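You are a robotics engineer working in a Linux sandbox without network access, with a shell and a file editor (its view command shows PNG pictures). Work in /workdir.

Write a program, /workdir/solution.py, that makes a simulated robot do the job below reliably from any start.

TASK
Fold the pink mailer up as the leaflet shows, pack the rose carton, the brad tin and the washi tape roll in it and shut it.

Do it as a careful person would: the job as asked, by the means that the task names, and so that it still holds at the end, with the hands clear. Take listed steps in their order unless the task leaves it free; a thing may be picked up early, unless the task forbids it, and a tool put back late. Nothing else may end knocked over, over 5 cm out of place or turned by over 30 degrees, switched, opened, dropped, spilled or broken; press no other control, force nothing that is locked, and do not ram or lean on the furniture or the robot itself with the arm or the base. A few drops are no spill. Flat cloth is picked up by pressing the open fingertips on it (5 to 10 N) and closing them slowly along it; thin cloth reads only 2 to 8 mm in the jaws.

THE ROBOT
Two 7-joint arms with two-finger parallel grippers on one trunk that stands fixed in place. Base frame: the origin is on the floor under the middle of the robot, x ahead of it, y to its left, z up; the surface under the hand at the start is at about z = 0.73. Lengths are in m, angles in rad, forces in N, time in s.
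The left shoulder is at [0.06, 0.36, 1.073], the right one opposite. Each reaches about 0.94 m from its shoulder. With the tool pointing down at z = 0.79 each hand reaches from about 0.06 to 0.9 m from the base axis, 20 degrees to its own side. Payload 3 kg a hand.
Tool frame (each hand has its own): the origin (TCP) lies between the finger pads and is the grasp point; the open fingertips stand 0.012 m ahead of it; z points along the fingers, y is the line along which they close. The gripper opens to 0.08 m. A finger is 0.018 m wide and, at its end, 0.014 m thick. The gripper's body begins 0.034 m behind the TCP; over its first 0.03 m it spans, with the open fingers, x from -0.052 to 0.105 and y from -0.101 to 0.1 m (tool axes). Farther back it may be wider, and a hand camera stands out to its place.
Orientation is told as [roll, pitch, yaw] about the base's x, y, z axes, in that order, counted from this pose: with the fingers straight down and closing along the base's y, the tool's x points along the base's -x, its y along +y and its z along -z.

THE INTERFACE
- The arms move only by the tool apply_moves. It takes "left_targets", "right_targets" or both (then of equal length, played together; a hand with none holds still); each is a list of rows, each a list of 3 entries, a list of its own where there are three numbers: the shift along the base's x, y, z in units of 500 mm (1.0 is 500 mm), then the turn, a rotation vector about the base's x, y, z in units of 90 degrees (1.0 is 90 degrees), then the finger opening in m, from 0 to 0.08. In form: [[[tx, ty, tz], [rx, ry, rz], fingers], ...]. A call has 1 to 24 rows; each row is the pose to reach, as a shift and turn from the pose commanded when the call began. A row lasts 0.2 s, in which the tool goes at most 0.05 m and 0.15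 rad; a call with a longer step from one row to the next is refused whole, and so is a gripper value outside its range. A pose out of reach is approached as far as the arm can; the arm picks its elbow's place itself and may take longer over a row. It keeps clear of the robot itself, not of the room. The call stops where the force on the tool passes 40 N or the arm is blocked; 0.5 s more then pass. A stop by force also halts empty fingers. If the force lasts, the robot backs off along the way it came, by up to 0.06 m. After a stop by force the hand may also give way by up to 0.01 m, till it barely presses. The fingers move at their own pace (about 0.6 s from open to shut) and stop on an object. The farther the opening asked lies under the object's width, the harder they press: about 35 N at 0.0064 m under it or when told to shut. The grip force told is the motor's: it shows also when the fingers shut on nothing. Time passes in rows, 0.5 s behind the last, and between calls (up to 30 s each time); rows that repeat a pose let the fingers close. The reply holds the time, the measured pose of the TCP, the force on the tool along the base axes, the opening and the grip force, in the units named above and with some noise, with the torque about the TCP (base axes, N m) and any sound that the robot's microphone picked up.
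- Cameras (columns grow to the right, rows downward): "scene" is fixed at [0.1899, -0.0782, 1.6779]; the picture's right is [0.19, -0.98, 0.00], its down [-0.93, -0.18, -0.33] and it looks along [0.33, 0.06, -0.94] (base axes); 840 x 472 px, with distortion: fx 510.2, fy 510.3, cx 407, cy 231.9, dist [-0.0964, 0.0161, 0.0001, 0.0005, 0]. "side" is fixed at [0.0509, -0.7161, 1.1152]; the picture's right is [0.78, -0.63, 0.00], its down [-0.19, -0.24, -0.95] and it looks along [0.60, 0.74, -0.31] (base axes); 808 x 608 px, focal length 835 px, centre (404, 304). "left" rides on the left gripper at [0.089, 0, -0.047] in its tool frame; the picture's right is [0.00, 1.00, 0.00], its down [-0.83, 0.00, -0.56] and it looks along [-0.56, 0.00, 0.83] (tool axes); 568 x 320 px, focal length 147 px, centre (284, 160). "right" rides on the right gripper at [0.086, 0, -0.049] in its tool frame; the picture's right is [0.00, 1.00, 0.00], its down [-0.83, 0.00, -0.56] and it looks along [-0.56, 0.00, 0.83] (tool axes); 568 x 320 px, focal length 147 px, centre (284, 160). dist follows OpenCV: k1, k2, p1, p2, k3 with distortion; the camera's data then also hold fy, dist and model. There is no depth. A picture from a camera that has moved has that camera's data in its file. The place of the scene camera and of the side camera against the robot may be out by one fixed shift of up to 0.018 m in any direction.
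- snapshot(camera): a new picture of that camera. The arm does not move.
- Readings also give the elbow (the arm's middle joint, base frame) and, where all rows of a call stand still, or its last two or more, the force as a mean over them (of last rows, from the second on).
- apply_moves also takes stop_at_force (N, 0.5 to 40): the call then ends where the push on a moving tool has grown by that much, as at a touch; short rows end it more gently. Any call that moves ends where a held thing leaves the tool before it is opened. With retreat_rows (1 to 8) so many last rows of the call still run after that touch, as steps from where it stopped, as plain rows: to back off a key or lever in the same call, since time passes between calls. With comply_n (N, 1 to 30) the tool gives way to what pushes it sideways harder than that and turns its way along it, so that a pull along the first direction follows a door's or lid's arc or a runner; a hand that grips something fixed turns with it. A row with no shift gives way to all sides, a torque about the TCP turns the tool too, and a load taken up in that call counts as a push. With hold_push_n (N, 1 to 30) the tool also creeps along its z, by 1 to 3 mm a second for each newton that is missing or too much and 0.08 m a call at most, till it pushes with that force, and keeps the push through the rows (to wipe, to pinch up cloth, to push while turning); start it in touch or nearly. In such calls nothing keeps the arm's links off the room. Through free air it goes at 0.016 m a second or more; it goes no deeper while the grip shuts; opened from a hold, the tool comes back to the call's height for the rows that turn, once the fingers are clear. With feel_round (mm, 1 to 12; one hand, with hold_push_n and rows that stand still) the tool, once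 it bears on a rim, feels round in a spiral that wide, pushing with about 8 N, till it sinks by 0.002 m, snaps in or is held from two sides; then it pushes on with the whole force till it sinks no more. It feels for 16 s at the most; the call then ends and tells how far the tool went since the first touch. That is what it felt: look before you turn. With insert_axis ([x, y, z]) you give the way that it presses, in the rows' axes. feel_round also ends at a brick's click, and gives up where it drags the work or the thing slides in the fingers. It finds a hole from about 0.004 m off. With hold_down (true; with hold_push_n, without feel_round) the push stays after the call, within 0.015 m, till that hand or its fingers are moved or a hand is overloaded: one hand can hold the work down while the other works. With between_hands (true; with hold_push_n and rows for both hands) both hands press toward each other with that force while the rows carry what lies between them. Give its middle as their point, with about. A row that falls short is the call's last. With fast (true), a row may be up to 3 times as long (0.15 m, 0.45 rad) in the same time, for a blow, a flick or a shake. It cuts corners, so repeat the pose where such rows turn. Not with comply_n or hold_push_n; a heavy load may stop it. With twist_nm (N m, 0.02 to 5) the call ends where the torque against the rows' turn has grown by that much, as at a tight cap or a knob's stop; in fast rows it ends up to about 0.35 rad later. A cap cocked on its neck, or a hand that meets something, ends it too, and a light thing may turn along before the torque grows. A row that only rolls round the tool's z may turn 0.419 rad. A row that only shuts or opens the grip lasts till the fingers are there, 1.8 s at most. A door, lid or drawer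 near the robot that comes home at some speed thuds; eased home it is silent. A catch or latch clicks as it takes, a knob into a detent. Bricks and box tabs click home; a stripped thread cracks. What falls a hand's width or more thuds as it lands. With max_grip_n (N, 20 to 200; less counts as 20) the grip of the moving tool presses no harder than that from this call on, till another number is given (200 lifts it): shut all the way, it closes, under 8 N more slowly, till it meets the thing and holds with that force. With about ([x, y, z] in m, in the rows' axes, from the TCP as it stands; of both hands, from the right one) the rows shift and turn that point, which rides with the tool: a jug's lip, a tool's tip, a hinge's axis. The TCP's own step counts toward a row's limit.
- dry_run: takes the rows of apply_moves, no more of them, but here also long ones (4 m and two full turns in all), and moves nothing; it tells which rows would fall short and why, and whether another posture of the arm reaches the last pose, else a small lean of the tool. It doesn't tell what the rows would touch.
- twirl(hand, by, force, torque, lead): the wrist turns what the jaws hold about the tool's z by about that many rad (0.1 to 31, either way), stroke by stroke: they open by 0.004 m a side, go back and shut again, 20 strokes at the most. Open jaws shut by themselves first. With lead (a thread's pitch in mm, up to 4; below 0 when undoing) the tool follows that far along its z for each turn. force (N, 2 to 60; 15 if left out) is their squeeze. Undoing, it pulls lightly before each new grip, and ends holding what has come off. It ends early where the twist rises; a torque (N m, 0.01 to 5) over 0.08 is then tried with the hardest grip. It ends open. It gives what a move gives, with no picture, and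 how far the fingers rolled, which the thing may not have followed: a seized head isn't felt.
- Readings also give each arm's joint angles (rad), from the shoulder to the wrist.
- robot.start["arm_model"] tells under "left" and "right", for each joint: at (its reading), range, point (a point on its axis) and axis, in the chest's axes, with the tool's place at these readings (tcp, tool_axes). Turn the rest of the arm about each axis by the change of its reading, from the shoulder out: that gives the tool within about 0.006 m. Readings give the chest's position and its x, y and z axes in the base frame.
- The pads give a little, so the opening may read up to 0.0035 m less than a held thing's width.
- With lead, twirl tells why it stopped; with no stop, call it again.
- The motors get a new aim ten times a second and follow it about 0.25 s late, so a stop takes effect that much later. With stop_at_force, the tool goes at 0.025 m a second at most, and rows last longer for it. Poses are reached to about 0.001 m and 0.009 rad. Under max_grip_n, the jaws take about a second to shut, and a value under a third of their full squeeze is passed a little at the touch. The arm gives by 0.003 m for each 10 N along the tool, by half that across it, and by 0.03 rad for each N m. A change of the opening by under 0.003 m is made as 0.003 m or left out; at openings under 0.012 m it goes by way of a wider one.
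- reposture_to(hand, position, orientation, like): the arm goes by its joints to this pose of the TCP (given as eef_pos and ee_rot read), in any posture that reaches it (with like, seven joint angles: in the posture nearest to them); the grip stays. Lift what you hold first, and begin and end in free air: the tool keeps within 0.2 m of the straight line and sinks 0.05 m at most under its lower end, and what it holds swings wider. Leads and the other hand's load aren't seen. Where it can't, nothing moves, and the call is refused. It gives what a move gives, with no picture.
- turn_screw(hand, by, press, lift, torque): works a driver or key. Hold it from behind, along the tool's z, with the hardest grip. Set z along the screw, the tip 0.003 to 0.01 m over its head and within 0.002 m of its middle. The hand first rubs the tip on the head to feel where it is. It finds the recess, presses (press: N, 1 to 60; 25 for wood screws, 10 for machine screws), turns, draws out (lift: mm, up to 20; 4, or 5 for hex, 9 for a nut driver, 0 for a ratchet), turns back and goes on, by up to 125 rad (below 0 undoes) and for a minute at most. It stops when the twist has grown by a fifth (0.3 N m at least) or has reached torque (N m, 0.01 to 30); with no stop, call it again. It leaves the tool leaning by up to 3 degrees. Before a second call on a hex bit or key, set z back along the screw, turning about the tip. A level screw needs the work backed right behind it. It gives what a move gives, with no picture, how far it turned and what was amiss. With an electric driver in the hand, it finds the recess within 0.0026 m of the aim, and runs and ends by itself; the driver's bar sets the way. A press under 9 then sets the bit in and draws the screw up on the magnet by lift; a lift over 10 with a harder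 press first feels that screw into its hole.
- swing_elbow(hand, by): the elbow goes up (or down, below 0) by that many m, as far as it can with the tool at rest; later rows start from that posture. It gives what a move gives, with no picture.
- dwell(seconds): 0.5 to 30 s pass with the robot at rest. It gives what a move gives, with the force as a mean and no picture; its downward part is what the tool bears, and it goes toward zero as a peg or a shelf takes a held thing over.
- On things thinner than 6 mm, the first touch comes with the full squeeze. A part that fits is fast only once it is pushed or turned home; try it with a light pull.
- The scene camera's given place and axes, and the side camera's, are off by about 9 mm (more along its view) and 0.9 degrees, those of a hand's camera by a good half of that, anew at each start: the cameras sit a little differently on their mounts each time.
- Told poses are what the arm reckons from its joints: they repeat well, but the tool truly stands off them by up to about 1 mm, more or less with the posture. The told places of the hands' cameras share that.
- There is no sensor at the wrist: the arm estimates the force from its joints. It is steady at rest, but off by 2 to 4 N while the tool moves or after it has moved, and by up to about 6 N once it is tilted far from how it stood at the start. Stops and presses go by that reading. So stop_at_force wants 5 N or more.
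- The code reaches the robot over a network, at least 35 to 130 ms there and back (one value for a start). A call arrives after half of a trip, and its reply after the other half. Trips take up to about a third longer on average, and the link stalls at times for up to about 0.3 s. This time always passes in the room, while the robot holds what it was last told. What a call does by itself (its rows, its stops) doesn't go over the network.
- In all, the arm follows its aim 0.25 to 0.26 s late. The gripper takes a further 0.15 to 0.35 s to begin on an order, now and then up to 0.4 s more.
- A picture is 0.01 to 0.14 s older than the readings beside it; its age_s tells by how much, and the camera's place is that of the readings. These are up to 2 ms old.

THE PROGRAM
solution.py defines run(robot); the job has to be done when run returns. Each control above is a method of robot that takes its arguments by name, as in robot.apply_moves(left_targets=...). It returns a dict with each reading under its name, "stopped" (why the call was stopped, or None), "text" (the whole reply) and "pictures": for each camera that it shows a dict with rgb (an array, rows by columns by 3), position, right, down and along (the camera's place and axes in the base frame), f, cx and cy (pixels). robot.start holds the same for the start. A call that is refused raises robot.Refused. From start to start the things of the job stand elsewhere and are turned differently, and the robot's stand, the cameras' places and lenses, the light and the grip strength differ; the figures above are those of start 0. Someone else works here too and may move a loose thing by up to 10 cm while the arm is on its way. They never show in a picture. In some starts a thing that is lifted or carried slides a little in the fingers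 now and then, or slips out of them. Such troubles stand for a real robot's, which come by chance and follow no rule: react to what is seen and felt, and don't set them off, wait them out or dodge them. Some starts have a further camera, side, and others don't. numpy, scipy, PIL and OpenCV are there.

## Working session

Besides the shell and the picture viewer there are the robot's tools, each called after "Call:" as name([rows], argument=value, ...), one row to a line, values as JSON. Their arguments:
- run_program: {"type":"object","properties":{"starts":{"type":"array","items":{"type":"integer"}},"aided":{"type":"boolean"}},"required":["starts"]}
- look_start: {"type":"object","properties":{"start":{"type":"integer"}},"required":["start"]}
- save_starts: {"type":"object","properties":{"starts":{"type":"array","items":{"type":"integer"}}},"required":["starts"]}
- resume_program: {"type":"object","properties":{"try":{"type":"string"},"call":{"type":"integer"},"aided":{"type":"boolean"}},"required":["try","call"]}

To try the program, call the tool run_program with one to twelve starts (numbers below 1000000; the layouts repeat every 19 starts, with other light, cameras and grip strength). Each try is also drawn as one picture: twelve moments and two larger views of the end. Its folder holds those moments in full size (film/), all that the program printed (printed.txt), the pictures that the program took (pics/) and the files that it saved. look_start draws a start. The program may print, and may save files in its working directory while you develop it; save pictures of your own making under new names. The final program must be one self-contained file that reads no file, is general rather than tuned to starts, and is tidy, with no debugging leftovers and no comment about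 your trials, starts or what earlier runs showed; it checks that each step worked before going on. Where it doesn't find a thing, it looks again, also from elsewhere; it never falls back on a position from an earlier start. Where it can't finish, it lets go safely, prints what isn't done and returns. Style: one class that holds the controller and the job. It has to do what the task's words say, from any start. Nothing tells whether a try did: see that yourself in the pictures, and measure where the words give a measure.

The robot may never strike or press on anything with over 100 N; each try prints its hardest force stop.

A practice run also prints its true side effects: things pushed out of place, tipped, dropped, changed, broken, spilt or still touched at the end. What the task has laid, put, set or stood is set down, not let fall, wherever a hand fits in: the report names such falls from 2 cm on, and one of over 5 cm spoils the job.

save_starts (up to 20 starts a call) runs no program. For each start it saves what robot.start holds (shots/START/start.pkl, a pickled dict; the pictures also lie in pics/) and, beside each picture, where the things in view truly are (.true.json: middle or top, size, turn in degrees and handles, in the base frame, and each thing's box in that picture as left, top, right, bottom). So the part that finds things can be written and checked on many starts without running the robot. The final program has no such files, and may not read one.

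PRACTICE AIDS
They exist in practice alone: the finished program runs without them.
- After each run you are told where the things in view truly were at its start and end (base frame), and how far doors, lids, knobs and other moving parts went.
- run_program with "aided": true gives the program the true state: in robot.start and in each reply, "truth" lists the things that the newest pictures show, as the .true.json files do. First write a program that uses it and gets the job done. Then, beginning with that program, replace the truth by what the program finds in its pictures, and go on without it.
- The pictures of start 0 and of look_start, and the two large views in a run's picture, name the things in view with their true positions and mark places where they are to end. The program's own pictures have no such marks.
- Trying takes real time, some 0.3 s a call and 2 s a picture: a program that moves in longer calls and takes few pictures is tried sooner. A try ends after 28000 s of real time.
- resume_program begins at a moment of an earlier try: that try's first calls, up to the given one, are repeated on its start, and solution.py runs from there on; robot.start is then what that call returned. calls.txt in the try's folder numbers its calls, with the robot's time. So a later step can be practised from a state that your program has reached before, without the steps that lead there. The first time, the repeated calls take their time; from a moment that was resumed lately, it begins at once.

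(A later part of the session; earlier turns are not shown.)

```bash
cd /workdir; cat src/4_things.py src/5_fold.py
```

```text
    # ------------------------------------------------------------------ finding the three things

    def thing_scores(self, view, middle, size, height):
        """For each thing and heading, a map of how well its top fits the picture on a level plane."""
        rgb, seen, grid = self.from_above(view, 'rgb', middle, (size, size), CELL, height)
        colour = np.log(rgb + 8)
        warm, cool = colour[..., 0] - colour[..., 1], colour[..., 2] - colour[..., 1]
        slopes = [cv2.Sobel(cv2.GaussianBlur(colour, (0, 0), .7), -1, *order) / 8 for order in ((1, 0), (0, 1))]
        inside = cv2.erode(seen.astype(np.uint8), np.ones((5, 5)))
        x, y = np.meshgrid(*[CELL * np.arange(-25, 26)] * 2)
        radius, bearing = np.hypot(x, y), np.degrees(np.arctan2(y, x))

        def edges(heading):
            across, along = (np.linalg.norm(slopes[0] * cos(angle) + slopes[1] * sin(angle), axis=2)
                             for angle in (heading, heading + 90))
            return inside * across / (across + along + .05)

        def mean_under(image, shape):
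            return cv2.filter2D(image.astype(np.float32), -1, (shape / shape.sum()).astype(np.float32),
                                borderType=cv2.BORDER_CONSTANT)

        def all_of(parts):
            return np.exp(np.mean(np.log(np.clip(parts, .02, None)), 0))

        def line(distance):
            return np.exp(-.5 * distance ** 2)

        ring = all_of([mean_under(edges(heading), line(radius - 22) * (np.abs(wrap(bearing - heading)) < 15))
                       for heading in range(0, 360, 30)])
        purple = seen & (warm + cool > .2) & (np.minimum(warm, cool) > .02)
        pale = seen & (warm + cool < .2) & (np.abs(warm) < .17) & (cool > -.3)
        scores = {'washi tape roll': [(0, ring * mean_under(purple, line(radius - 19.5)))], 'rose carton': [],
                  'brad tin': [(0, ring * mean_under(pale, np.abs(radius - 18) < 1.5))]}
        for yaw in range(0, 180, 5):
            along, across = x * cos(yaw) + y * sin(yaw), y * cos(yaw) - x * sin(yaw)
            pairs = (edges(yaw), along, 27, across, 10), (edges(yaw + 90), across, 20, along, 13)
            outline = [mean_under(image, line(out - way * reach) * (np.abs(beside - part * length) < .9 * length))
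                       for image, out, reach, beside, length in pairs for way in (-1, 1) for part in (-1, 1)]
            border = (np.abs(along) < 24) & (np.abs(across) < 17) & ((np.abs(along) > 20) | (np.abs(across) > 13))
            scores['rose carton'].append((yaw, all_of(outline) * mean_under(pale, border)))
        return scores, grid

    def spot_things(self, middle, size):
        """Note the place, heading and footing of each thing that the left hand's camera shows around a place.

        The room that the hand will need there is marked as taken."""
        view, top = self.picture('left'), 20.5
        scores, grid = self.thing_scores(view, middle, size, CARD + top)
        green = self.from_above(view, 'warm', middle, (size, size), CELL, BOARD)[0] < -.12
        eye, free = self.camera_pose(view)[0], np.ones(green.shape)
        boxed = np.linalg.norm(grid[..., :2] - self.box[:2], axis=2) < 80
        for name, least in (('washi tape roll', .5), ('rose carton', .5), ('brad tin', .42)):
            allowed = free * boxed if name in self.packed else free
            yaw, score = max(scores[name], key=lambda pair: (pair[1] * allowed).max())
            score = score * allowed
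            if score.max() > least:
                distance = np.linalg.norm(grid - grid[np.unravel_index(score.argmax(), score.shape)], axis=2)
                peak = np.clip(score - .85 * score.max(), 0, None) * (distance < 4)
                place = np.tensordot(peak, grid, 2) / peak.sum()
                floor = CARD if self.inside(place) else BOARD * (green[np.abs(distance - 34) < 4].mean() > .3)
                place = eye + (place - eye) * (eye[2] - floor - top) / (eye[2] - place[2])
                self.things[name] = vec(*place[:2], yaw, floor)
                free = free * (distance > 34)
                if not self.inside(place):
                    blocked, table = self.obstacles
                    blocked[np.all(np.abs(table[..., :2] - place[:2] + (45, 0)) < (75, 25), 2)] = 1
    # ------------------------------------------------------------------ moves that several steps share

    def stand_back(self, *hands):
        """Take free hands up and out to where their cameras see the whole mailer."""
        low = {hand: self.aim[hand] for hand in hands if self.aim[hand][0][2] < 160}
        if low:
            self.move({hand: [shifted(pose, x=max(380 - pose[0][0], 0), z=165 - pose[0][2])]
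                       for hand, pose in low.items()}, leeway=100)
        for hand in hands:
            self.swing_to(hand, self.vantage(hand, (max(self.box[0], 400), self.box[1])), 40)

    def pin_down(self, hand, pose, newtons, side=1):
        """Set the fingertips down at a pose and press."""
        self.anchor, unloaded = hand, self.force(hand)[2]
        self.go(hand, settling(pose, newtons / 10), side, step=30)
        if not self.press_down(hand, unloaded + newtons, 10):
            raise RuntimeError('the fingertips found nothing to press on')

    def feel_table(self, poses):
        """Touch down at world poses beside the blank. Tells for each hand how much higher than reckoned it lands."""
        self.move({hand: settling(pose, 1.2) for hand, pose in poses.items()}, step=30)
        heights = {hand: self.measured(hand)[0][2] - pose[0][2] for hand, pose in poses.items()}
        if max(heights.values()) > 2.4:
            raise RuntimeError('a fingertip came down on something')
        return {hand: max(height, .2) for hand, height in heights.items()}

    def meet_edge(self, hand, pose, way):
        """Creep along the table against the card's edge, expected at a pose, and correct the box's place by it."""
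        way = rz(self.box[2]) @ way
        goal = self.world(pose)
        self.move({hand: [shifted(goal, *(-distance * way)) for distance in (7, 5, 4)]}, step=2)
        if not self.creep(hand, .5 * way, 5 - self.force(hand) @ way, 24):
            raise RuntimeError('the finger did not meet the edge of the card')
        self.box[:2] += (self.aim[hand][0] - goal[0])[:2]

    def let_up(self, hand):
        if self.pressing == hand:
            self.pressing = None
            self.relax(hand)
        self.lift(hand, 18, step=4)

    def pinch(self, hand, pose, side=1):
        """Close the jaws on card in steps, and make sure that it is between them."""
        self.go(hand, jaws(pose, *np.arange(pose[2] - 13, 5, -13), 0, 0, 0), side)
        if not 1.5 < self.measured(hand)[2] < 6:
            raise RuntimeError('the jaws did not close on the card')

    @staticmethod
    def front_grip(angle, opening=0):
        """The grip near the front wall's end that leaves the box's right side free."""
        return on_panel('front', {'front': angle}, (-55, -94.5, CARD / 2)), rx(90 - angle) @ ry(-28) @ DOWN, opening

    def move_holder(self, poses, **options):
        self.move({SIDES[-self.holder]: [self.world(pose, self.holder, self.grip_box) for pose in poses]}, **options)

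    def lean_front(self, angle):
        self.move_holder([self.front_grip(a) for a in sweep(self.grip_angle, angle, 4)])
        self.folds['front'] = self.grip_angle = angle

    def hold_front(self, side):
        """Take the front wall with the hand that does not work on this side."""
        hand = SIDES[-side]
        if self.holder == side and self.measured(hand)[2] > 1.5:
            return
        if self.holder:
            self.stand_back(self.release_front())
        above = drawn_back(self.front_grip(min(self.folds['front'], 77), 40), 70)
        self.swing_to(hand, self.world(shifted(above, z=20), side), 55)
        self.look('front')
        entry, grip = self.front_grip(min(self.folds['front'], 78), 40), self.front_grip(self.folds['front'], 40)
        self.go(hand, [drawn_back(entry, 70), entry, grip], side, step=25)
        self.pinch(hand, grip, side)
        self.holder, self.anchor, self.grip_box, self.grip_angle = side, hand, self.box.copy(), self.folds['front']

    def release_front(self):
        """Let go of the front wall where it will rest, and tell which hand is free now."""
        if not self.locked:
            self.lean_front(80)
        grip = self.front_grip(self.grip_angle, 30)
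        self.move_holder([grip] * 3 + [shifted(grip, y=-15, z=55), (vec(-130, -60, 190), DOWN, 30)], step=30)
        hand, self.holder = SIDES[-self.holder], None
        return hand

    def carry(self, spot, yaw=-90):
        """Slide the mailer by its front wall to a spot, the free hand keeping it in view."""
        start, held, grip = self.box.copy(), self.grip_box.copy(), self.front_grip(self.grip_angle)
        hand, worker = SIDES[-self.holder], SIDES[self.holder]
        way = vec(*(spot - start[:2]), wrap(yaw - start[2]))
        if np.abs(way).max() > 4:
            paths = {hand: [], worker: []}
            for share in sweep(0, 1, 1 / max(np.hypot(*way[:2]) / 25, abs(way[2]) / 5)):
                self.box = start + share * way
                self.grip_box = self.box + rz(share * way[2]) @ (held - start)
                paths[hand].append(self.world(grip, self.holder, self.grip_box))
                paths[worker].append(self.vantage(worker, self.box))
            self.move(paths)
        self.move_holder([shifted(grip, z=-3)], step=2)
        self.look()
        if self.measured(hand)[2] < 1.5:
            raise RuntimeError('the front wall slipped out of the jaws')

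    def put_back(self, spot, side):
        """Bring the mailer to a spot and heading, and leave it free there."""
        self.things = {}
        self.hold_front(side)
        self.carry(spot[:2], spot[2])
        self.stand_back(self.release_front())

    def present(self, side, angle, room):
        """Hold the mailer, its front wall at this angle, where a hand has so much room beside this side."""
        self.hold_front(side)
        self.lean_front(angle)
        other = 215 if self.folds[f'{SIDES[-side]} outer'] < 30 else 200
        left, right = (other, room) if side > 0 else (room, other)
        self.carry(self.free_spot((495, -60), 75, 110, left, right, nearest=490))

    # ------------------------------------------------------------------ folding

    def blank_spot(self, wall):
        """Where the blank has room for raising this wall: for both walls, if the table has such a place."""
        left, right = (190, 270) if wall == 'front' else (130, 375)
        spot = self.free_spot(self.free_spot((485, -60), 95, 230, 190, 375), 95, 230, left, right)
        return vec(*spot, self.box[2] + wrap(-150 - self.box[2]) - 30)

    def lies_at(self, spot, *within):
        return bool(np.all(np.abs(self.box - spot) < within))

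    def turn_blank(self):
        """Set a fingertip of each hand in a corner of the blank and slide it round, till its lid lies to the right."""
        def in_corner(side, gap, height, share=0):
            point = 134 + gap, ends[side] * (63 + gap), table[hands[side]] + height
            return self.world(touching(point, rz(180) @ DOWN, (0, 0, 12), 0), side, self.box + share * (goal - self.box))

        def drive(*stops, **options):
            self.move({hand: [in_corner(side, *stop) for stop in stops] for side, hand in hands.items()}, **options)

        way = self.blank_spot('front') - self.box
        way /= np.ceil(max(abs(way[2]), 1) / 80)
        goal = self.box + way
        halfway = goal[2] - way[2] / 2
        hands = {side: SIDES[side if sin(halfway) < 0 else -side] for side in SIDES}
        ends = {side: -np.sign((way @ rz(halfway))[1] + side * 134 * np.radians(way[2])) for side in SIDES}
        table = dict.fromkeys(HANDS, 0)
        self.stand_back(*HANDS)
        drive((9, 75), leeway=60)
        self.look()
        table = self.feel_table({hand: in_corner(side, 9, 0) for side, hand in hands.items()})
        drive((9, 1.3), (4, 1.3), *[(1.5, 1.3, share) for share in [0] + sweep(0, 1, .05)], step=9, turn_step=4)
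        drive((5, 5, 1), (7, 30, 1), step=20)
        self.box = goal
        self.stand_back(*HANDS)
        self.look(stray=32)

    def raise_front(self):
        """Lift the front wall's edge by friction, get a finger behind it and bend it well past upright."""
        def by_edge(out, up):
            return touching((45, -51.5 - out, up), rx(-1) @ rz(180) @ DOWN, (0, -29, 12), 30)

        def by_face(out, up, tilt=0):
            return touching((35, -51.5 - out, up), rx(tilt) @ rz(90) @ DOWN, (-9, 0, 12), 30)

        def pushing(angle):
            tilt = interp(angle, (25, 60, 90, 140), (0, 15, 22, 22))
            return by_face(*chain_end([52.5], [angle], tilt, interp(angle, (15, 65, 140), (9, 10, 7))), tilt)

        def hold():
            return touching((-15, 29, CARD), rx(-17) @ rz(-90) @ DOWN, (8, 0, 11.5), 80)

        self.swing_to('left', self.world(by_edge(90, 130)), 35)
        self.swing_to('right', self.world(shifted(hold(), y=30, z=120)))
        self.look('front')
        self.pin_down('right', hold(), 20)
        if self.folds['front'] < 12:
            self.go('left', [by_edge(70, 120)])
            low = self.feel_table({'left': self.world(by_edge(59, 0))})['left'] + .3
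            self.meet_edge('left', by_edge(51, low), vec(0, 1, 0))
            arc = [by_edge(*chain_end([interp(a, (5, 20), (51, 50))], [a], 0)) for a in sweep(0, 52, 3)]
            self.go('left', arc + [by_edge(48, 47), by_edge(70, 50)])
        self.go('left', [by_face(75, 50), by_face(62, 20)])
        self.go('left', [by_face(58, 5), pushing(15)], step=4)
        self.go('left', [pushing(angle) for angle in sweep(15, 153, 4) + [153] * 3 + sweep(153, 60, 8)] + [by_face(50, 130)])
        self.let_up('right')
        self.folds.update({'front': 77, 'left front ear': -10, 'right front ear': -10})
        self.stand_back(*HANDS)
        self.look('front')

    def prop_lid(self):
        """Lift the lid's far end by friction, then push it on till the back wall stays a little up."""
        def by_edge(out, up):
            return touching((20, 51.5 + out, up), DOWN, (0, -14, 12), 0)

        def by_face(out, up, tilt=0):
            return touching((20, 51.5 + out, max(up, 2.5 + 18 * sin(tilt))), rx(-tilt) @ rz(-90) @ DOWN, (-9, 0, 12), 20)

        def propping(angle):
            bend = interp(angle - self.folds['back'], (0, 20, 70), (0, 14, 38))
            shape = angle, self.folds['lid'] + bend, self.folds['tuck'] + bend / 4
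            tilt = interp(chain_end(LID_CHAIN, shape)[1], (16, 34, 60), (0, 20, 28))
            return by_face(*chain_end(LID_CHAIN, shape, tilt, 25), tilt)

        def measure(*loose):
            self.swing_to('right', self.vantage('right', self.world((vec(0, 70, 0), DOWN, 0))[0]))
            self.look(*loose)

        def end_is_down():
            return on_panel('tuck', self.folds, (0, 250, 0))[2] < 9

        if end_is_down():
            self.swing_to('right', self.world(by_edge(205, 170)))
            low = self.feel_table({'right': self.world(by_edge(205, 0))})['right'] + .3
            self.meet_edge('right', by_edge(196.6, low), vec(0, -1, 0))
            self.go('right', [by_edge(*chain_end(LID_CHAIN, (a, 1.15 * a, .35 * a), 0, 0, interp(a, (10, 22), (2, 5))))
                              for a in sweep(0, 12, 1) + sweep(12, 22, 2) + sweep(22, 5, 3)])
            self.go('right', [by_edge(215, 35), by_edge(215, 150)], step=20)
            felt, self.folds['lid'] = self.box.copy(), 12
            measure('lid')
            if end_is_down():
                raise RuntimeError('the end of the lid did not come up')
            if self.lies_at(felt, 7, 7, 3):
                self.box = felt
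        first = self.folds['back']
        self.swing_to('right', self.world(shifted(propping(first), y=25, z=120)))
        self.go('right', [shifted(propping(first), y=14, z=20)], step=30)
        self.go('right', [shifted(propping(first), y=12), propping(first)], step=4)
        self.go('right', [propping(angle) for angle in sweep(first, first + 12, 1) + sweep(first + 12, 65, 1.5)])
        self.go('right', [by_face(40, 182, 28), by_face(110, 190, 28)], step=30)
        self.folds.update(back=31, lid=18)
        measure('back', 'lid')

    def raise_back(self):
        """Prop the lid up, take it by a wing and bend the back wall well past upright."""
        def by_wing(back, lid, opening=0, taut=0):
            axes, shift = panel_frames({'back': back, 'lid': lid})['lid']
            return axes @ vec(-93, 170 + taut, CARD / 2) + shift, axes @ rz(35) @ rx(90) @ rz(180), opening

        def hauling(angle):
            trailing = interp(angle, (back, max(back + 1, 70), 90, 145), (lid + 3, min(lid, 10), -10, -100))
            return by_wing(angle, trailing, 0, interp(angle, (45, 65, 100, 125), (0, 3.5, 3.5, 0)))

        def wing_is_low():
            return by_wing(self.folds['back'], self.folds['lid'])[0][2] < 65

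        hold = touching((25, -27, CARD), rx(17) @ rz(90) @ DOWN, (8, 0, 11.5), 80)
        if not self.lies_at(self.blank_spot('back'), 35, 20, 20):
            self.put_back(self.blank_spot('back'), 1)
        self.swing_to('left', self.world(shifted(hold, y=-30, z=130)))
        self.look()
        self.pin_down('left', hold, 19)
        for _ in range(2):
            if wing_is_low():
                self.prop_lid()
        if wing_is_low():
            raise RuntimeError('the lid did not stay up')
        back, lid = self.folds['back'], self.folds['lid']
        self.swing_to('right', self.world(shifted(drawn_back(by_wing(back, lid + 8, 80), 90), z=20)))
        self.go('right', [drawn_back(by_wing(back, lid + 5, 80), 50), by_wing(back, lid + 3, 80)], step=20)
        self.pinch('right', by_wing(back, lid + 3, 80))
        self.go('right', [hauling(a) for a in sweep(back, 145, 3) + [145] * 2]
                + [by_wing(145, a) for a in sweep(-100, -70, 6)])
        self.let_up('left')
        self.go('left', [shifted(hold, y=-10, z=45), shifted(hold, y=-130, z=110)])
        self.go('right', [by_wing(a, -70) for a in sweep(145, 164, 3) + [164] * 3])
        self.go('right', [by_wing(a, interp(a, (83, 164), (-40, -70))) for a in sweep(164, 83, 5)])
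        self.go('right', jaws(by_wing(83, -40), 50, 50, 50) + [drawn_back(by_wing(83, -40, 50), 90)])
        self.folds.update({'back': 79, 'lid': -46, 'left back ear': -14, 'right back ear': -14})
        self.lift('right', 50)
        self.stand_back(*HANDS)
        self.look('back', 'lid')

    def fold_ears(self, side):
        """Sweep this side's two ears in, well past square."""
        def bearing(axes, normal, half, reach):
            facing = np.clip(4 * normal @ axes, -1, 1)
            return 9 * facing[0], half + reach * facing[1], 12

        def at_back(angle, gap=0):
            wall = interp(angle, (-20, 20, 90, 160), (self.folds['back'], 87, 86, 84))
            frame, shift = panel_frames({'back': wall, 'right back ear': angle})['right back ear']
            spot = vec(interp(angle, (0, 60), (116, 114)), interp(angle, (45, 110), (77.5, 70)), -gap)
            opening = interp(angle, (15, 45, 90), (60, 36, 24))
            axes = (ry(interp(angle, (45, 110), (0, 12))) @ rz(interp(angle, (15, 75, 135), (0, -75, -85)))
                    @ ry(interp(angle, (0, 30, 75, 110, 150), (30, 28, 12, 10, 16))) @ rz(180) @ DOWN)
            return touching(frame @ spot + shift, axes, bearing(axes, frame[:, 2], -opening / 2 - 7, 7), opening)

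        def at_front(angle, gap=0):
            frame, shift = panel_frames({'front': 88, 'right front ear': angle})['right front ear']
            axes = ry(interp(angle, (90, 160), (15, 22))) @ rz(100) @ DOWN
            return touching(frame @ vec(113, -77.5, -gap) + shift, axes, bearing(axes, frame[:, 2], 0, 14), 0)

        hand = SIDES[side]
        self.present(side, 88, 290)
        behind = at_back(-20, 12)
        self.swing_to(hand, self.world(shifted(behind, x=50, z=100), side), 40)
        self.go(hand, [shifted(behind, x=50, z=21), behind, at_back(-20)], side, step=15)
        self.go(hand, [at_back(angle) for angle in sweep(-20, 170, 6) + [170] * 3 + sweep(170, 75, 10)], side)
        self.go(hand, [shifted(at_back(75, 6), z=70), shifted(at_front(-20, 6), z=70), at_front(-20, 6)], side, step=25)
        self.go(hand, [at_front(angle) for angle in sweep(-20, 171, 6) + [171] * 3 + sweep(171, 75, 10)], side)
        self.folds.update({f'{hand} front ear': 86, f'{hand} back ear': 86, 'back': 88 if self.locked else 76})
        self.swept.add(side)
        self.stand_back(hand)
        self.look(f'{hand} front ear', f'{hand} back ear', 'back')

    def raise_side(self, side):
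        """Tip the mailer a little, slip a slanting pad under this side and push its outer wall upright."""
        def ramp(x, z):
            return touching((x, -20, z), ry(42) @ rz(90) @ DOWN, (0, -40, 12), 80)

        def pushing(angle):
            out, up = chain_end(SIDE_CHAIN, (angle, interp(angle, (7, 35), (8, 22)), 0), 42, interp(angle, (20, 50), (10, 16)))
            return ramp(83.2 + out, up)

        hand = SIDES[side]
        self.present(side, 88, 285 if side < 0 else 345)
        self.swing_to(hand, self.world(ramp(215, 110), side), 35)
        grip, pivot = self.front_grip(88), vec(-83.2, 0, 0)
        self.move_holder([(pivot + ry(-7) @ (grip[0] - pivot), ry(-7) @ grip[1], 0)], turn_step=1.7)
        self.go(hand, [ramp(212, 40)], side, step=30)
        self.go(hand, [ramp(208, 18), ramp(185, 18)], side, step=8)
        self.move_holder([grip, shifted(grip, z=-4)], step=3, turn_step=1.7)
        self.go(hand, [pushing(angle) for angle in sweep(7, 91, 4) + [80, 65, 50, 40]], side)
        self.go(hand, [shifted(pushing(40), x=50), shifted(pushing(40), x=105, z=10)], side)
        self.move_holder([grip])
        self.folds[f'{hand} outer'] = 44
        self.swept.discard(side)
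        self.stand_back(hand)
        self.look(f'{hand} outer', f'{hand} top')

    def square_walls(self, side):
        """Press the fingertips on the corners of the far ears and draw both walls upright by them."""
        def corner(angle):
            return 51.5 + 51 * cos(angle) - 22 * sin(angle), CARD / 2 + 51 * sin(angle) + 22 * cos(angle)

        def drawing(share, down):
            front, back = (corner(interp(share, (0, .65), (min(self.folds[name], 84), 90))) for name in ('front', 'back'))
            point = interp(share, (0, .25), (-81, -78)), (back[0] - front[0]) / 2, (front[1] + back[1]) / 2 - down
            return touching(point, ry(-20) @ DOWN, (0, 0, 12), min(80, front[0] + back[0] - 7) - max(0, share - .65) * 36)

        hand = self.release_front()
        self.swing_to(hand, self.world(drawing(0, -80), side))
        self.look('front', 'back', stray=0)
        self.pin_down(hand, drawing(0, 0), 18, side)
        down = self.world(drawing(0, 0), side)[0][2] - self.aim[hand][0][2]
        self.go(hand, [drawing(share, down) for share in sweep(0, 1, .07)], side)
        self.bear_down(hand, self.measured(hand)[2] + 7.5)

    def roll_side_in(self, side):
        """Roll this side's inner wall over the ears, between the two fingers, till its tab sits in the floor."""
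        def straddling(x, z, tilt, opening, reach=0):
            return touching((x, -15, z), ry(tilt) @ rz(90) @ DOWN, (0, opening / 2 + reach, 12), opening)

        def lifting(angle, gap=0):
            bend, tilt = interp(angle, (25, 45, 80, 90), (10, 14, 50, 82)), interp(angle, (25, 60), (22, 36))
            out, up = chain_end(SIDE_CHAIN, (angle, .75 * bend, .25 * bend), tilt, 10)
            return straddling(83.2 + out + gap, up, tilt, interp(angle, (25, 60), (20, 52)), 14)

        def tucking(heading):
            clearing = np.degrees(np.arccos(np.clip(
                (54 * cos(270 - heading) + 1.5 * sin(270 - heading) - 51.6) / 6.8, -1, 1)))
            top = min(interp(heading, (180, 228), (66, 98)), clearing)
            out, up = chain_end((53, 6.8, 39), (90, top, heading - 90 - top))
            tilt = interp(heading, (180, 215, 248), (36, 18, 0))
            return straddling(83.2 + out, up, tilt, (1.5 - out) / cos(tilt))

        def seat():
            """Squeeze the tab up to its slot, then press with the palm. Jaws that kept gripping would bear the push."""
            self.move({hand: jaws(self.aim[hand], 5.5, 5.5, 5.5, 9.5, 9.5, 9.5)})
            for _ in range(20):
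                push = self.force(hand)[2] - unloaded
                if push > (14 if self.clicked else 17):
                    break
                self.lift(hand, -2 if push < 8 else -1)

        hand, first = SIDES[side], not self.locked
        again = self.folds[f'{hand} top'] + self.folds[f'{hand} inner'] > 60
        self.present(side, 88, 285 if side < 0 else 345)
        if again:
            if first:
                self.square_walls(side)
            self.swing_to(hand, self.world(shifted(tucking(176), x=60, z=100), side), 35)
            self.go(hand, [shifted(tucking(176), x=x, z=z) for x, z in ((55, 10), (30, 10), (10, 6))], side, step=15)
        else:
            self.swing_to(hand, self.world(shifted(lifting(30, 20), z=60), side), 35)
            self.go(hand, [lifting(30, 20)] + [lifting(angle) for angle in [30] + sweep(30, 90, 4.5)], side)
        self.go(hand, [tucking(heading) for heading in (176, 178, 180, 180)], side, step=10)
        if first and not again:
            self.folds.update({f'{hand} outer': 91, f'{hand} top': 68, f'{hand} inner': 20,
                               f'{hand} front ear': 95, f'{hand} back ear': 95})
            self.square_walls(side)
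        unloaded, self.clicked = self.force(hand)[2], False
        self.folds.update({f'{hand} outer': 50, f'{hand} top': 52, f'{hand} inner': 45})
        self.go(hand, [tucking(heading) for heading in sweep(180, 248, 4) + sweep(248, 270, 2) + [270] * 2], side)
        seat()
        for _ in range(2):
            if not self.clicked:
                self.go(hand, [tucking(270)], side, step=3)
                if first:
                    self.bear_down(self.pressing, self.aim[self.pressing][2] + 3.2)
                seat()
        self.lift(hand, 9, step=3)
        self.move({hand: jaws(self.aim[hand], 22, 30, 30 if self.clicked else 55)})
        self.lift(hand, 60, step=20)
        if first:
            self.let_up(SIDES[-side])
            self.stand_back(SIDES[-side])
        else:
            self.move_holder([self.front_grip(self.grip_angle)])
        if not self.clicked:
            raise RuntimeError('the tab did not click home')
        self.note_latch(side)
        self.stand_back(hand)
        self.look('lid')
```

```bash
cd /workdir; cat src/6_shut.py src/7_run.py; cat /tmp/e4.py; cat dev/b.py
```

```text
    # ------------------------------------------------------------------ packing

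    def in_box(self, place):
        return (rz(-self.box[2]) @ (vec(*place[:2], 0) - vec(*self.box[:2], 0)))[:2]

    def inside(self, place):
        return bool(np.all(np.abs(self.in_box(place)) < (66, 42)))

    def packing_spot(self):
        """As near as the table's edge and the elbows allow, since the hands will reach far behind the lid."""
        y = self.free_spot((450, -60), 70, 185, 225, 260)[1]
        x = interp(y, (-250, -130), (470, 435))
        return vec(*self.free_spot((x, y), 70, 185, 225, 260, nearest=x), self.box[2] + wrap(-90 - self.box[2]))

    def set_out(self):
        """Whether the mailer stands free, and clear of the things that are still to be taken."""
        return not self.holder and self.lies_at(self.packing_spot(), 35, 25, 12)

    def overlook(self, place, height, size):
        """Look for the things from nearly straight above a place."""
        eye = place[0], place[1] + .3 * height, height
        self.swing_to('left', touching(eye, rz(-90) @ DOWN, (89, 0, -47), 80), 35)
        self.spot_things(place, size)

    def find_thing(self, name):
        """Look for a thing on the board, in the mailer and all round it, unless it has been seen lately."""
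        offsets = (0, 0), (0, 190), (130, 300), (-90, 300), (0, 430), (-110, 60)
        for place in ([] if self.board is None else [self.board]) + [self.box[:2] + offset for offset in offsets]:
            if name not in self.things:
                self.overlook(place, 300, 400)
        if name not in self.things:
            raise RuntimeError(f'the {name} was not found')

    def grasp_frame(self, name):
        """A frame at a thing, with its X along the line on which the fingers have room to come down and close."""
        def room(turn):
            fingers = [place[:2] + (rz(self.box[2] + turn) @ vec(way, 0, 0))[:2] for way in (-38, 38)]
            others = [other[:2] for key, other in self.things.items() if key != name]
            return min(5, *[np.linalg.norm(finger - other) - 38 for finger in fingers for other in others],
                       *[(np.abs(self.in_box(finger)) - (97, 67)).max() for finger in fingers])

        place = self.things[name]
        if name == 'rose carton':
            return vec(*place[:2], self.box[2] + wrap(place[2] + 135 - self.box[2], 180) - 45)
        return vec(*place[:2], self.box[2] + (0 if self.inside(place) else max((0, -45, 45, -80, -100), key=room)))

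    def holding(self, name, place, floor, opening=0):
        """The pose in which the hand holds a thing that stands at this place and height."""
        offset, tilt = STOWING[name]['grip']
        return touching((place[0], place[1] + offset, floor + 11.5), rx(tilt) @ rz(90) @ DOWN, (0, 0, 12), opening)

    def pick_up(self, name):
        """Take a thing lightly by its upper half, and tell the pose in which it was taken."""
        def above(height, room=18):
            pose = self.holding(name, (0, 0), self.things[name][3] + height, THINGS[name][1] + room)
            return self.world(pose, box=self.grasp_frame(name))

        within = self.inside(self.things[name])
        self.swing_to('left', above(90), 25)
        for _ in range(0 if within else 4):
            hover, expected = above(55), self.things.pop(name)
            self.move({'left': [hover]})
            self.spot_things(expected, 280)
            if name not in self.things or not self.set_out():
                raise RuntimeError(f'the {name} is no longer where it was')
            if np.linalg.norm(above(55)[0] - hover[0]) < 15:
                break
        near, grasp = (above(height, 8 if within else 18) for height in (50 if within else 16, 0))
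        del self.things[name]
        self.move({'left': [near]}, step=25)
        if self.lower('left', grasp) > 3:
            raise RuntimeError(f'the fingers did not get down beside the {name}')
        self.move({'left': jaws(grasp, 0, 0)}, max_grip_n=20)
        if abs(self.measured('left')[2] - THINGS[name][1]) > 6:
            raise RuntimeError(f'the jaws did not close on the {name}')
        return jaws(grasp, 0)[0]

    def lane(self, name, grasp):
        """Low poses from where a thing was taken to the box's left wall, which keep the hand off the open lid."""
        x, y = self.in_box(grasp[0])
        if x > -160 and y < 200:
            return [shifted(grasp, z=28)]
        outward = rz(self.box[2]) @ vec(min(-235 - x, 0), 0, 28)
        return [shifted(grasp, z=28), shifted(grasp, *outward)] + [
            self.world(self.holding(name, (side, STOWING[name]['over'][1]), 34)) for side in (-235, -150)]

    def set_down(self, name, grasp):
        """Carry the thing low to the box, lift it over the wall into the free part, and slide it to its place."""
        over, goal, expected = STOWING[name]['over'], STOWING[name]['goal'], self.box.copy()
        self.move({'left': self.lane(name, grasp)}, step=25)
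        self.lift('left', 100 - self.aim['left'][0][2], step=25)
        self.go('left', [self.holding(name, over, 78)], step=25)
        self.look()
        if not self.lies_at(expected, 15, 15, 10):
            raise RuntimeError('the mailer has been moved')
        self.go('left', [self.holding(name, over, floor) for floor in (78, 32)], step=20)
        high = self.lower('left', self.world(self.holding(name, over, 5)))
        if high > 9 or self.measured('left')[2] < 30:
            raise RuntimeError(f'the {name} did not get down into the box')
        self.go('left', [self.holding(name, place, high + floor) for place, floor in ((over, 5.5), (goal, 5), (goal, 3.7))],
                step=4)

    def stow(self, name):
        """Put a thing into the box, or back where it was if it does not go in."""
        def release(room):
            self.laden = False
            loose = jaws(self.aim['left'], THINGS[name][1] + room)[0]
            self.move({'left': [loose] * 3 + [shifted(loose, z=85)]}, step=20)
            self.move({'left': jaws(self.aim['left'], 0, 0, 0)}, max_grip_n=200)

        grasp = self.pick_up(name)
        self.laden = True
        try:
            self.set_down(name, grasp)
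        except RuntimeError:
            if self.measured('left')[2] > 30:
                way = [shifted(pose, z=100 - pose[0][2]) for pose in [self.aim['left']] + self.lane(name, grasp)[::-1]]
                self.move({'left': way + [shifted(grasp, z=12)]}, step=25)
                self.lower('left', grasp)
                release(8)
            raise
        release(4)
        if name == 'rose carton':
            self.go('left', [self.holding(name, (22, 26), floor) for floor in (50, 3.5)], step=20)
            self.go('left', [self.holding(name, (-4.5, 26), 3.5)], step=5)
            self.go('left', [self.holding(name, (6, 26), floor) for floor in (3.5, 90)], step=30)

    def stowed(self, name):
        """Whether a thing was seen in the box, at its place or where no grip could bring it nearer."""
        if name not in self.things or not self.inside(self.things[name]):
            return False
        place = self.in_box(self.things[name])
        return abs(place[0]) > 26 or name != 'rose carton' and np.linalg.norm(place - STOWING[name]['goal']) < 9

    def pack(self, name):
        """Put a thing into the box, and see that it is there."""
        self.find_thing(name)
        if self.set_out() and not self.stowed(name):
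            self.stow(name)
            self.overlook(self.box, 230, 200)
            self.look()
        if self.stowed(name):
            self.packed.add(name)

    # ------------------------------------------------------------------ shutting

    @staticmethod
    def on_lid(angle, pose):
        """A pose given from the middle of the lid's crease, with y along the lid and z off its inner face."""
        axes, shift = panel_frames({'back': 90.5, 'lid': angle - .5})['lid']
        return axes @ (pose[0] + vec(0, 104.4, CARD / 2)) + shift, axes @ pose[1], pose[2]

    def fold_flaps(self):
        """Crease the tuck so that it stays springy, and squeeze both wings flat so that they stay square."""
        def by_wing(angle, opening=0):
            return vec(72, 0, 0) + ry(-angle) @ vec(31, 62, 0), ry(-angle) @ rz(-58) @ rx(90), opening

        def by_tuck(angle, opening=0):
            return vec(20, 99.6, 0) + rx(angle) @ vec(0, 38, 0), rx(angle + 90), opening

        def over_wing(x, z, opening):
            return touching((x, 62, z), rz(-66) @ rx(90), (-8.7, opening / 2, 11.7), opening)

        def at_edge(angle, gap=0):
            return over_wing(73.5 + 42 * cos(angle) + gap, 42 * sin(angle) - interp(angle, (47, 90), (5, 10)), 46)

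        def go(side, lid, poses, **options):
            self.go(SIDES[side], [self.on_lid(lid, pose) for pose in poses], side, **options)

        def together(paths, **options):
            self.move({SIDES[side]: [self.world(self.on_lid(*pair), side) for pair in path]
                       for side, path in paths.items()}, **options)

        def take_wing(side, lid):
            grip = self.on_lid(lid, by_wing(wings[side], 50))
            self.swing_to(SIDES[side], self.world(drawn_back(grip, 70), side), 55)
            self.go(SIDES[side], [grip], side, step=20)
            self.pinch(SIDES[side], grip, side)

        def crease_tuck(side):
            go(-side, -15, [by_wing(wings[-side])])
            self.swing_to(SIDES[side], self.world(self.on_lid(-15, drawn_back(by_tuck(0, 40), 60)), side))
            go(side, -15, [by_tuck(0, 40)], step=20)
            self.pinch(SIDES[side], self.on_lid(-15, by_tuck(0, 40)), side)
            bends = [(interp(a, (0, 84), (-15, -40)), a) for a in sweep(0, 84, 8) + [70, 56, 42]]
            together({-side: [(lid, by_wing(wings[-side])) for lid, _ in bends],
                      side: [(lid, by_tuck(a)) for lid, a in bends]})
            self.folds['tuck'], clear = 38, drawn_back(by_tuck(42, 25), 40)
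            go(side, bends[-1][0], jaws(by_tuck(42), 15, 25, 25) + [clear, shifted(clear, x=100)], step=25)

        def flatten_wing(side):
            name, first = f'{SIDES[side]} wing', 35 if wings[side] < 75 else 88
            if wings[side] < 75:
                go(side, -35, [by_wing(a) for a in sweep(wings[side], 75, 9) + [62, 49, 36]] + jaws(by_wing(36), 15, 25, 25)
                   + [drawn_back(by_wing(36, 25), 36), at_edge(35, 22)], step=20)
                self.folds[name] = 35
            else:
                self.swing_to(SIDES[side], self.world(self.on_lid(-35, at_edge(first, 70)), side))
                go(side, -35, [at_edge(first, 22)], step=20)
            go(side, -35, [at_edge(first, 3)] + [at_edge(a) for a in [first] + sweep(first, 94, 7)], step=8)
            squeeze = (62, 30, 40), (54, 26, 32), (46, 20, 24), (42, 14, 17), (42, 8, 10)
            go(side, -35, [over_wing(*place) for place in squeeze] + jaws(over_wing(42, 6.5, 8), 0, 0, 0), step=5)
            if self.measured(SIDES[side])[2] < 4.3 or self.measured(SIDES[-side])[2] < 1.5:
                raise RuntimeError(f'the {name} is not squeezed against the lid')
            self.folds[name] = 97

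        wings = {side: self.folds[f'{hand} wing'] * (self.folds[f'{hand} wing'] > 12) for side, hand in SIDES.items()}
        keeper = -1 if wings[-1] < 75 else 1
        take_wing(keeper, max(self.folds['lid'], -40))
        if self.folds['tuck'] < 20:
            crease_tuck(-keeper)
        go(keeper, -35, [by_wing(wings[keeper])])
        if wings[-keeper] < 75:
            take_wing(-keeper, -35)
        flatten_wing(-keeper)
        flatten_wing(keeper)
        away = [(-35, over_wing(42, opening - 3, opening)) for opening in (20, 30, 42, 56)]
        away += [(-35, over_wing(100, 53, 56)), (-35, over_wing(160, 53, 56))]
        together(dict.fromkeys(SIDES, away), step=14)
        self.folds['lid'] = -35
        self.stand_back(*HANDS)
        self.look('lid', 'tuck', 'left wing', 'right wing')

    def shut_lid(self):
        """With the box pinned, swing the lid over, pinch the tuck in behind the front wall and press the lid home."""
        def pin(height, x=79):
            return touching((x, -17, height), ry(78) @ DOWN, (-8.7, 0, 11.7), 38)

        def shoving(lid, along=0, gap=0, x=-45):
            axes = rx(90 + interp(lid, (-32, 0, 46), (-8, -38, -86)))
            return self.on_lid(lid, touching((x, along + interp(lid, (-32, 0), (94, 84)), -1.5 - gap), axes, (0, 14, 12), 0))

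        def astride(lid, opening, slant, along=68):
            return self.on_lid(lid, touching((-45, along, -1.5), rx(90 + slant), (0, -opening / 2, 12), opening))

        def wedging(lid, tuck):
            span = vec(31.6 + 29 * cos(tuck) + 1.5 * sin(tuck), 29 * sin(tuck) - 1.5 * cos(tuck) + 1.5)
            return astride(lid, np.hypot(*span), -np.degrees(np.arctan2(*span)))

        def tuck_in():
            half = max(lid + 2, 46)
            self.swing_to('right', self.world(shifted(shoving(lid, 8, 10, 120), z=60)))
            self.swing_to('left', self.world(pin(110, 140), -1), 40)
            self.look()
            self.pin_down('left', pin(56), 15, -1)
            self.go('right', [shoving(lid, 8, 10, 105), shoving(lid, 8, 10), shoving(lid, 0, 8)], step=30)
            self.go('right', [shoving(angle) for angle in [lid] + sweep(lid, half, 5.3)])
            self.go('right', [astride(half, 0, -92, 70), astride(half, 30, -94, 69), astride(half, 58, -92),
                              astride(half, 60, -82), wedging(half, 36)])
            self.go('right', [wedging(max(half, interp(a, (38, 116), (46, 54))), a) for a in [38] + sweep(38, 116, 5)])
            self.go('right', [wedging(a, interp(a, (65, 70), (116, 108))) for a in sweep(max(half, 54), 70, 1.8)])
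            self.go('right', [astride(71, 44, -44), astride(72, 50, -56), astride(74, 50, -72), astride(75, 50, -84)])
            self.go('left', [pin(58)], -1, step=4)
            self.go('left', [pin(62, 110)], -1, step=10)
            self.go('right', [astride(76, 48, -96), astride(78, 30, -98), astride(80, 12, -96)])

        lid = self.folds['lid']
        if lid < 60:
            tuck_in()
        else:
            self.swing_to('right', self.world(shifted(astride(60, 12, -96), z=60)))
            self.go('right', [astride(angle, 12, -96) for angle in sweep(52, 80, 4)])
        self.go('right', [astride(84, 12, -93), shifted(astride(90, 12, -90), z=4)])
        self.press_down('right', self.force('right')[2] + 14, 20, step=2)
        self.lid_home = self.measured('right')[0][2] - self.world(astride(90, 12, -90))[0][2] < 2.5
        self.let_up('right')
        if lid < 60:
            self.go('left', [pin(130, 160)], -1)
        self.folds.update({'lid': 90, 'tuck': 89})
        self.stand_back(*HANDS)
        self.look('lid')

    # ------------------------------------------------------------------ the job

    def let_go(self):
        """Take the load off both hands, open them and draw them away from the mailer."""
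        if self.pressing:
            self.relax(self.pressing)
        self.holder, self.pressing, self.laden = None, None, False
        for hand in sorted(HANDS, key=lambda hand: hand == self.anchor):
            pose = drawn_back(self.measured(hand), 3)[:2] + (min(self.measured(hand)[2] + 36, 80),)
            with suppress(RuntimeError):
                self.move({hand: jaws(pose, self.aim[hand][2])}, leeway=100)
                self.move({hand: [pose] * 4 + [drawn_back(pose, 50)]}, step=10, leeway=100, max_grip_n=200)

    def recover(self):
        """Let go, and measure the mailer afresh, from other places if need be."""
        self.let_go()
        self.things = {}
        creased = {name for name, angle in self.folds.items() if abs(angle) > 3} | {'front', 'back', 'lid'}
        for turn in (0, 50, -50):
            with suppress(RuntimeError):
                self.stand_back(*HANDS)
                if turn:
                    self.move({hand: [self.vantage(hand, (480, self.box[1]), 150, 270, turn)] for hand in HANDS})
                self.look(*(name for name in self.folds if name in creased and not self.fixed(name)), stray=32)
                for side, name in SIDES.items():
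                    if self.folds[f'{name} outer'] > 78:
                        self.note_latch(side)
                self.stand_back(*HANDS)
                return
        raise RuntimeError('the mailer is no longer found')

    def steps(self):
        """The job in its order: whether each step is seen to be done, its purpose, and the call that does it."""
        def bent(least, *names):
            return all(self.folds[name] > least for name in names)

        ears = {side: (f'{name} front ear', f'{name} back ear') for side, name in SIDES.items()}
        side_up = {side: bent(30, f'{name} outer') for side, name in SIDES.items()}
        walls_up = any(bent(30, ear) for ear in ears[-1] + ears[1])
        yield bent(25, 'front') or self.lies_at(self.blank_spot('front'), 15, 10, 7), 'turn the blank', self.turn_blank
        yield walls_up or bent(60, 'front'), 'raise the front wall', self.raise_front
        yield walls_up or bent(60, 'back'), 'raise the back wall', self.raise_back
        for side in (1, -1):
            done = side_up[side] or side in self.swept and bent(55, *ears[side])
            yield done, f'fold the {SIDES[side]} ears in', self.fold_ears, side
        for side in (-1, 1):
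            yield side_up[side], f'raise the {SIDES[side]} wall', self.raise_side, side
        for side in (1, -1):
            yield side in self.locked, f'roll the {SIDES[side]} wall in', self.roll_side_in, side
        closing = any(bent(20, name) for name in ('lid', 'left wing', 'right wing'))
        yield closing or self.set_out(), 'set the box out', self.put_back, self.packing_spot(), -1
        for name in THINGS:
            yield name in self.packed, f'pack the {name}', self.pack, name
        yield bent(20, 'lid') or bent(80, 'left wing', 'right wing'), 'fold the flaps', self.fold_flaps
        yield self.lid_home and bent(76, 'lid'), 'shut the lid', self.shut_lid

    def next_step(self):
        return next((step for done, *step in self.steps() if not done), None)

    def work(self):
        """Do the first step that is not done, till none is left."""
        tries = Counter()
        for what, step, *arguments in iter(self.next_step, None):
            tries[what] += 1
            if tries[what] > ATTEMPTS:
                raise RuntimeError(f'could not {what}')
            try:
                step(*arguments)
            except RuntimeError as trouble:
                print(f'While trying to {what}: {trouble}')
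                self.recover()

    def run(self):
        try:
            self.find_blank()
            self.work()
        except RuntimeError as trouble:
            print(f'Not done: {trouble}')
            self.let_go()
        else:
            print('The mailer is folded, packed and shut.')


def run(robot):
    MailerPacker(robot).run()
import sys,re; sys.path.insert(0,'/workdir/dev')
from sub import sub
def between(f,a,b,new):
    import glob
    f=glob.glob('/workdir/src/%s*.py'%f)[0]; s=open(f).read(); assert s.count(a)==1,(a,s.count(a)); i=s.index(a); j=s.index(b,i) if b else len(s); open(f,'w').write(s[:i]+new+s[j:])
"""python3 dev/b.py [final | aided override norecover until=... state=GLOB[,GLOB] extra=FILE]"""
import sys, glob, base64, pickle, zlib, json, os
import numpy as np
src=''.join(open(f).read()+('\n' if i<6 else '') for i,f in enumerate(sorted(glob.glob('/workdir/src/[1-7]*.py'))))
src=src.replace('\n\n\n\nclass','\n\n\nclass').replace('\n\n\n    # ---','\n\n    # ---')
if sys.argv[1:]!=['final']:
    D={}
    for a in sys.argv[1:]:
        k,_,v=a.partition('='); D[k]=v or True
    if 'state' in D:
        S=[]
        for g in D['state'].split(','):
            for f in sorted(glob.glob('/workdir/runs/'+g)):
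                st=pickle.load(open(f,'rb')); d=os.path.dirname(f); n=d.split('start')[-1]
                if st.get('obstacles') is not None and len(st['obstacles'])==2: st['obstacles']=(st['obstacles'][0],st['obstacles'][1][0,0],0)
                key=json.load(open(sorted(glob.glob('/workdir/runs/*_start%s/pics/*_scene.json'%n))[0]))['position']
                print('resume at',f[14:]); S.append((key,base64.b64encode(zlib.compress(pickle.dumps(st))).decode()))
        D['state']=S
    src+='\n\nDEV = %r\n'%D+open('/workdir/dev/hook.py').read()
    if 'extra' in D: src+='\n'+open('/workdir/'+D['extra']).read()
open('/workdir/solution.py','w').write(src)
compile(src,'solution.py','exec')
```

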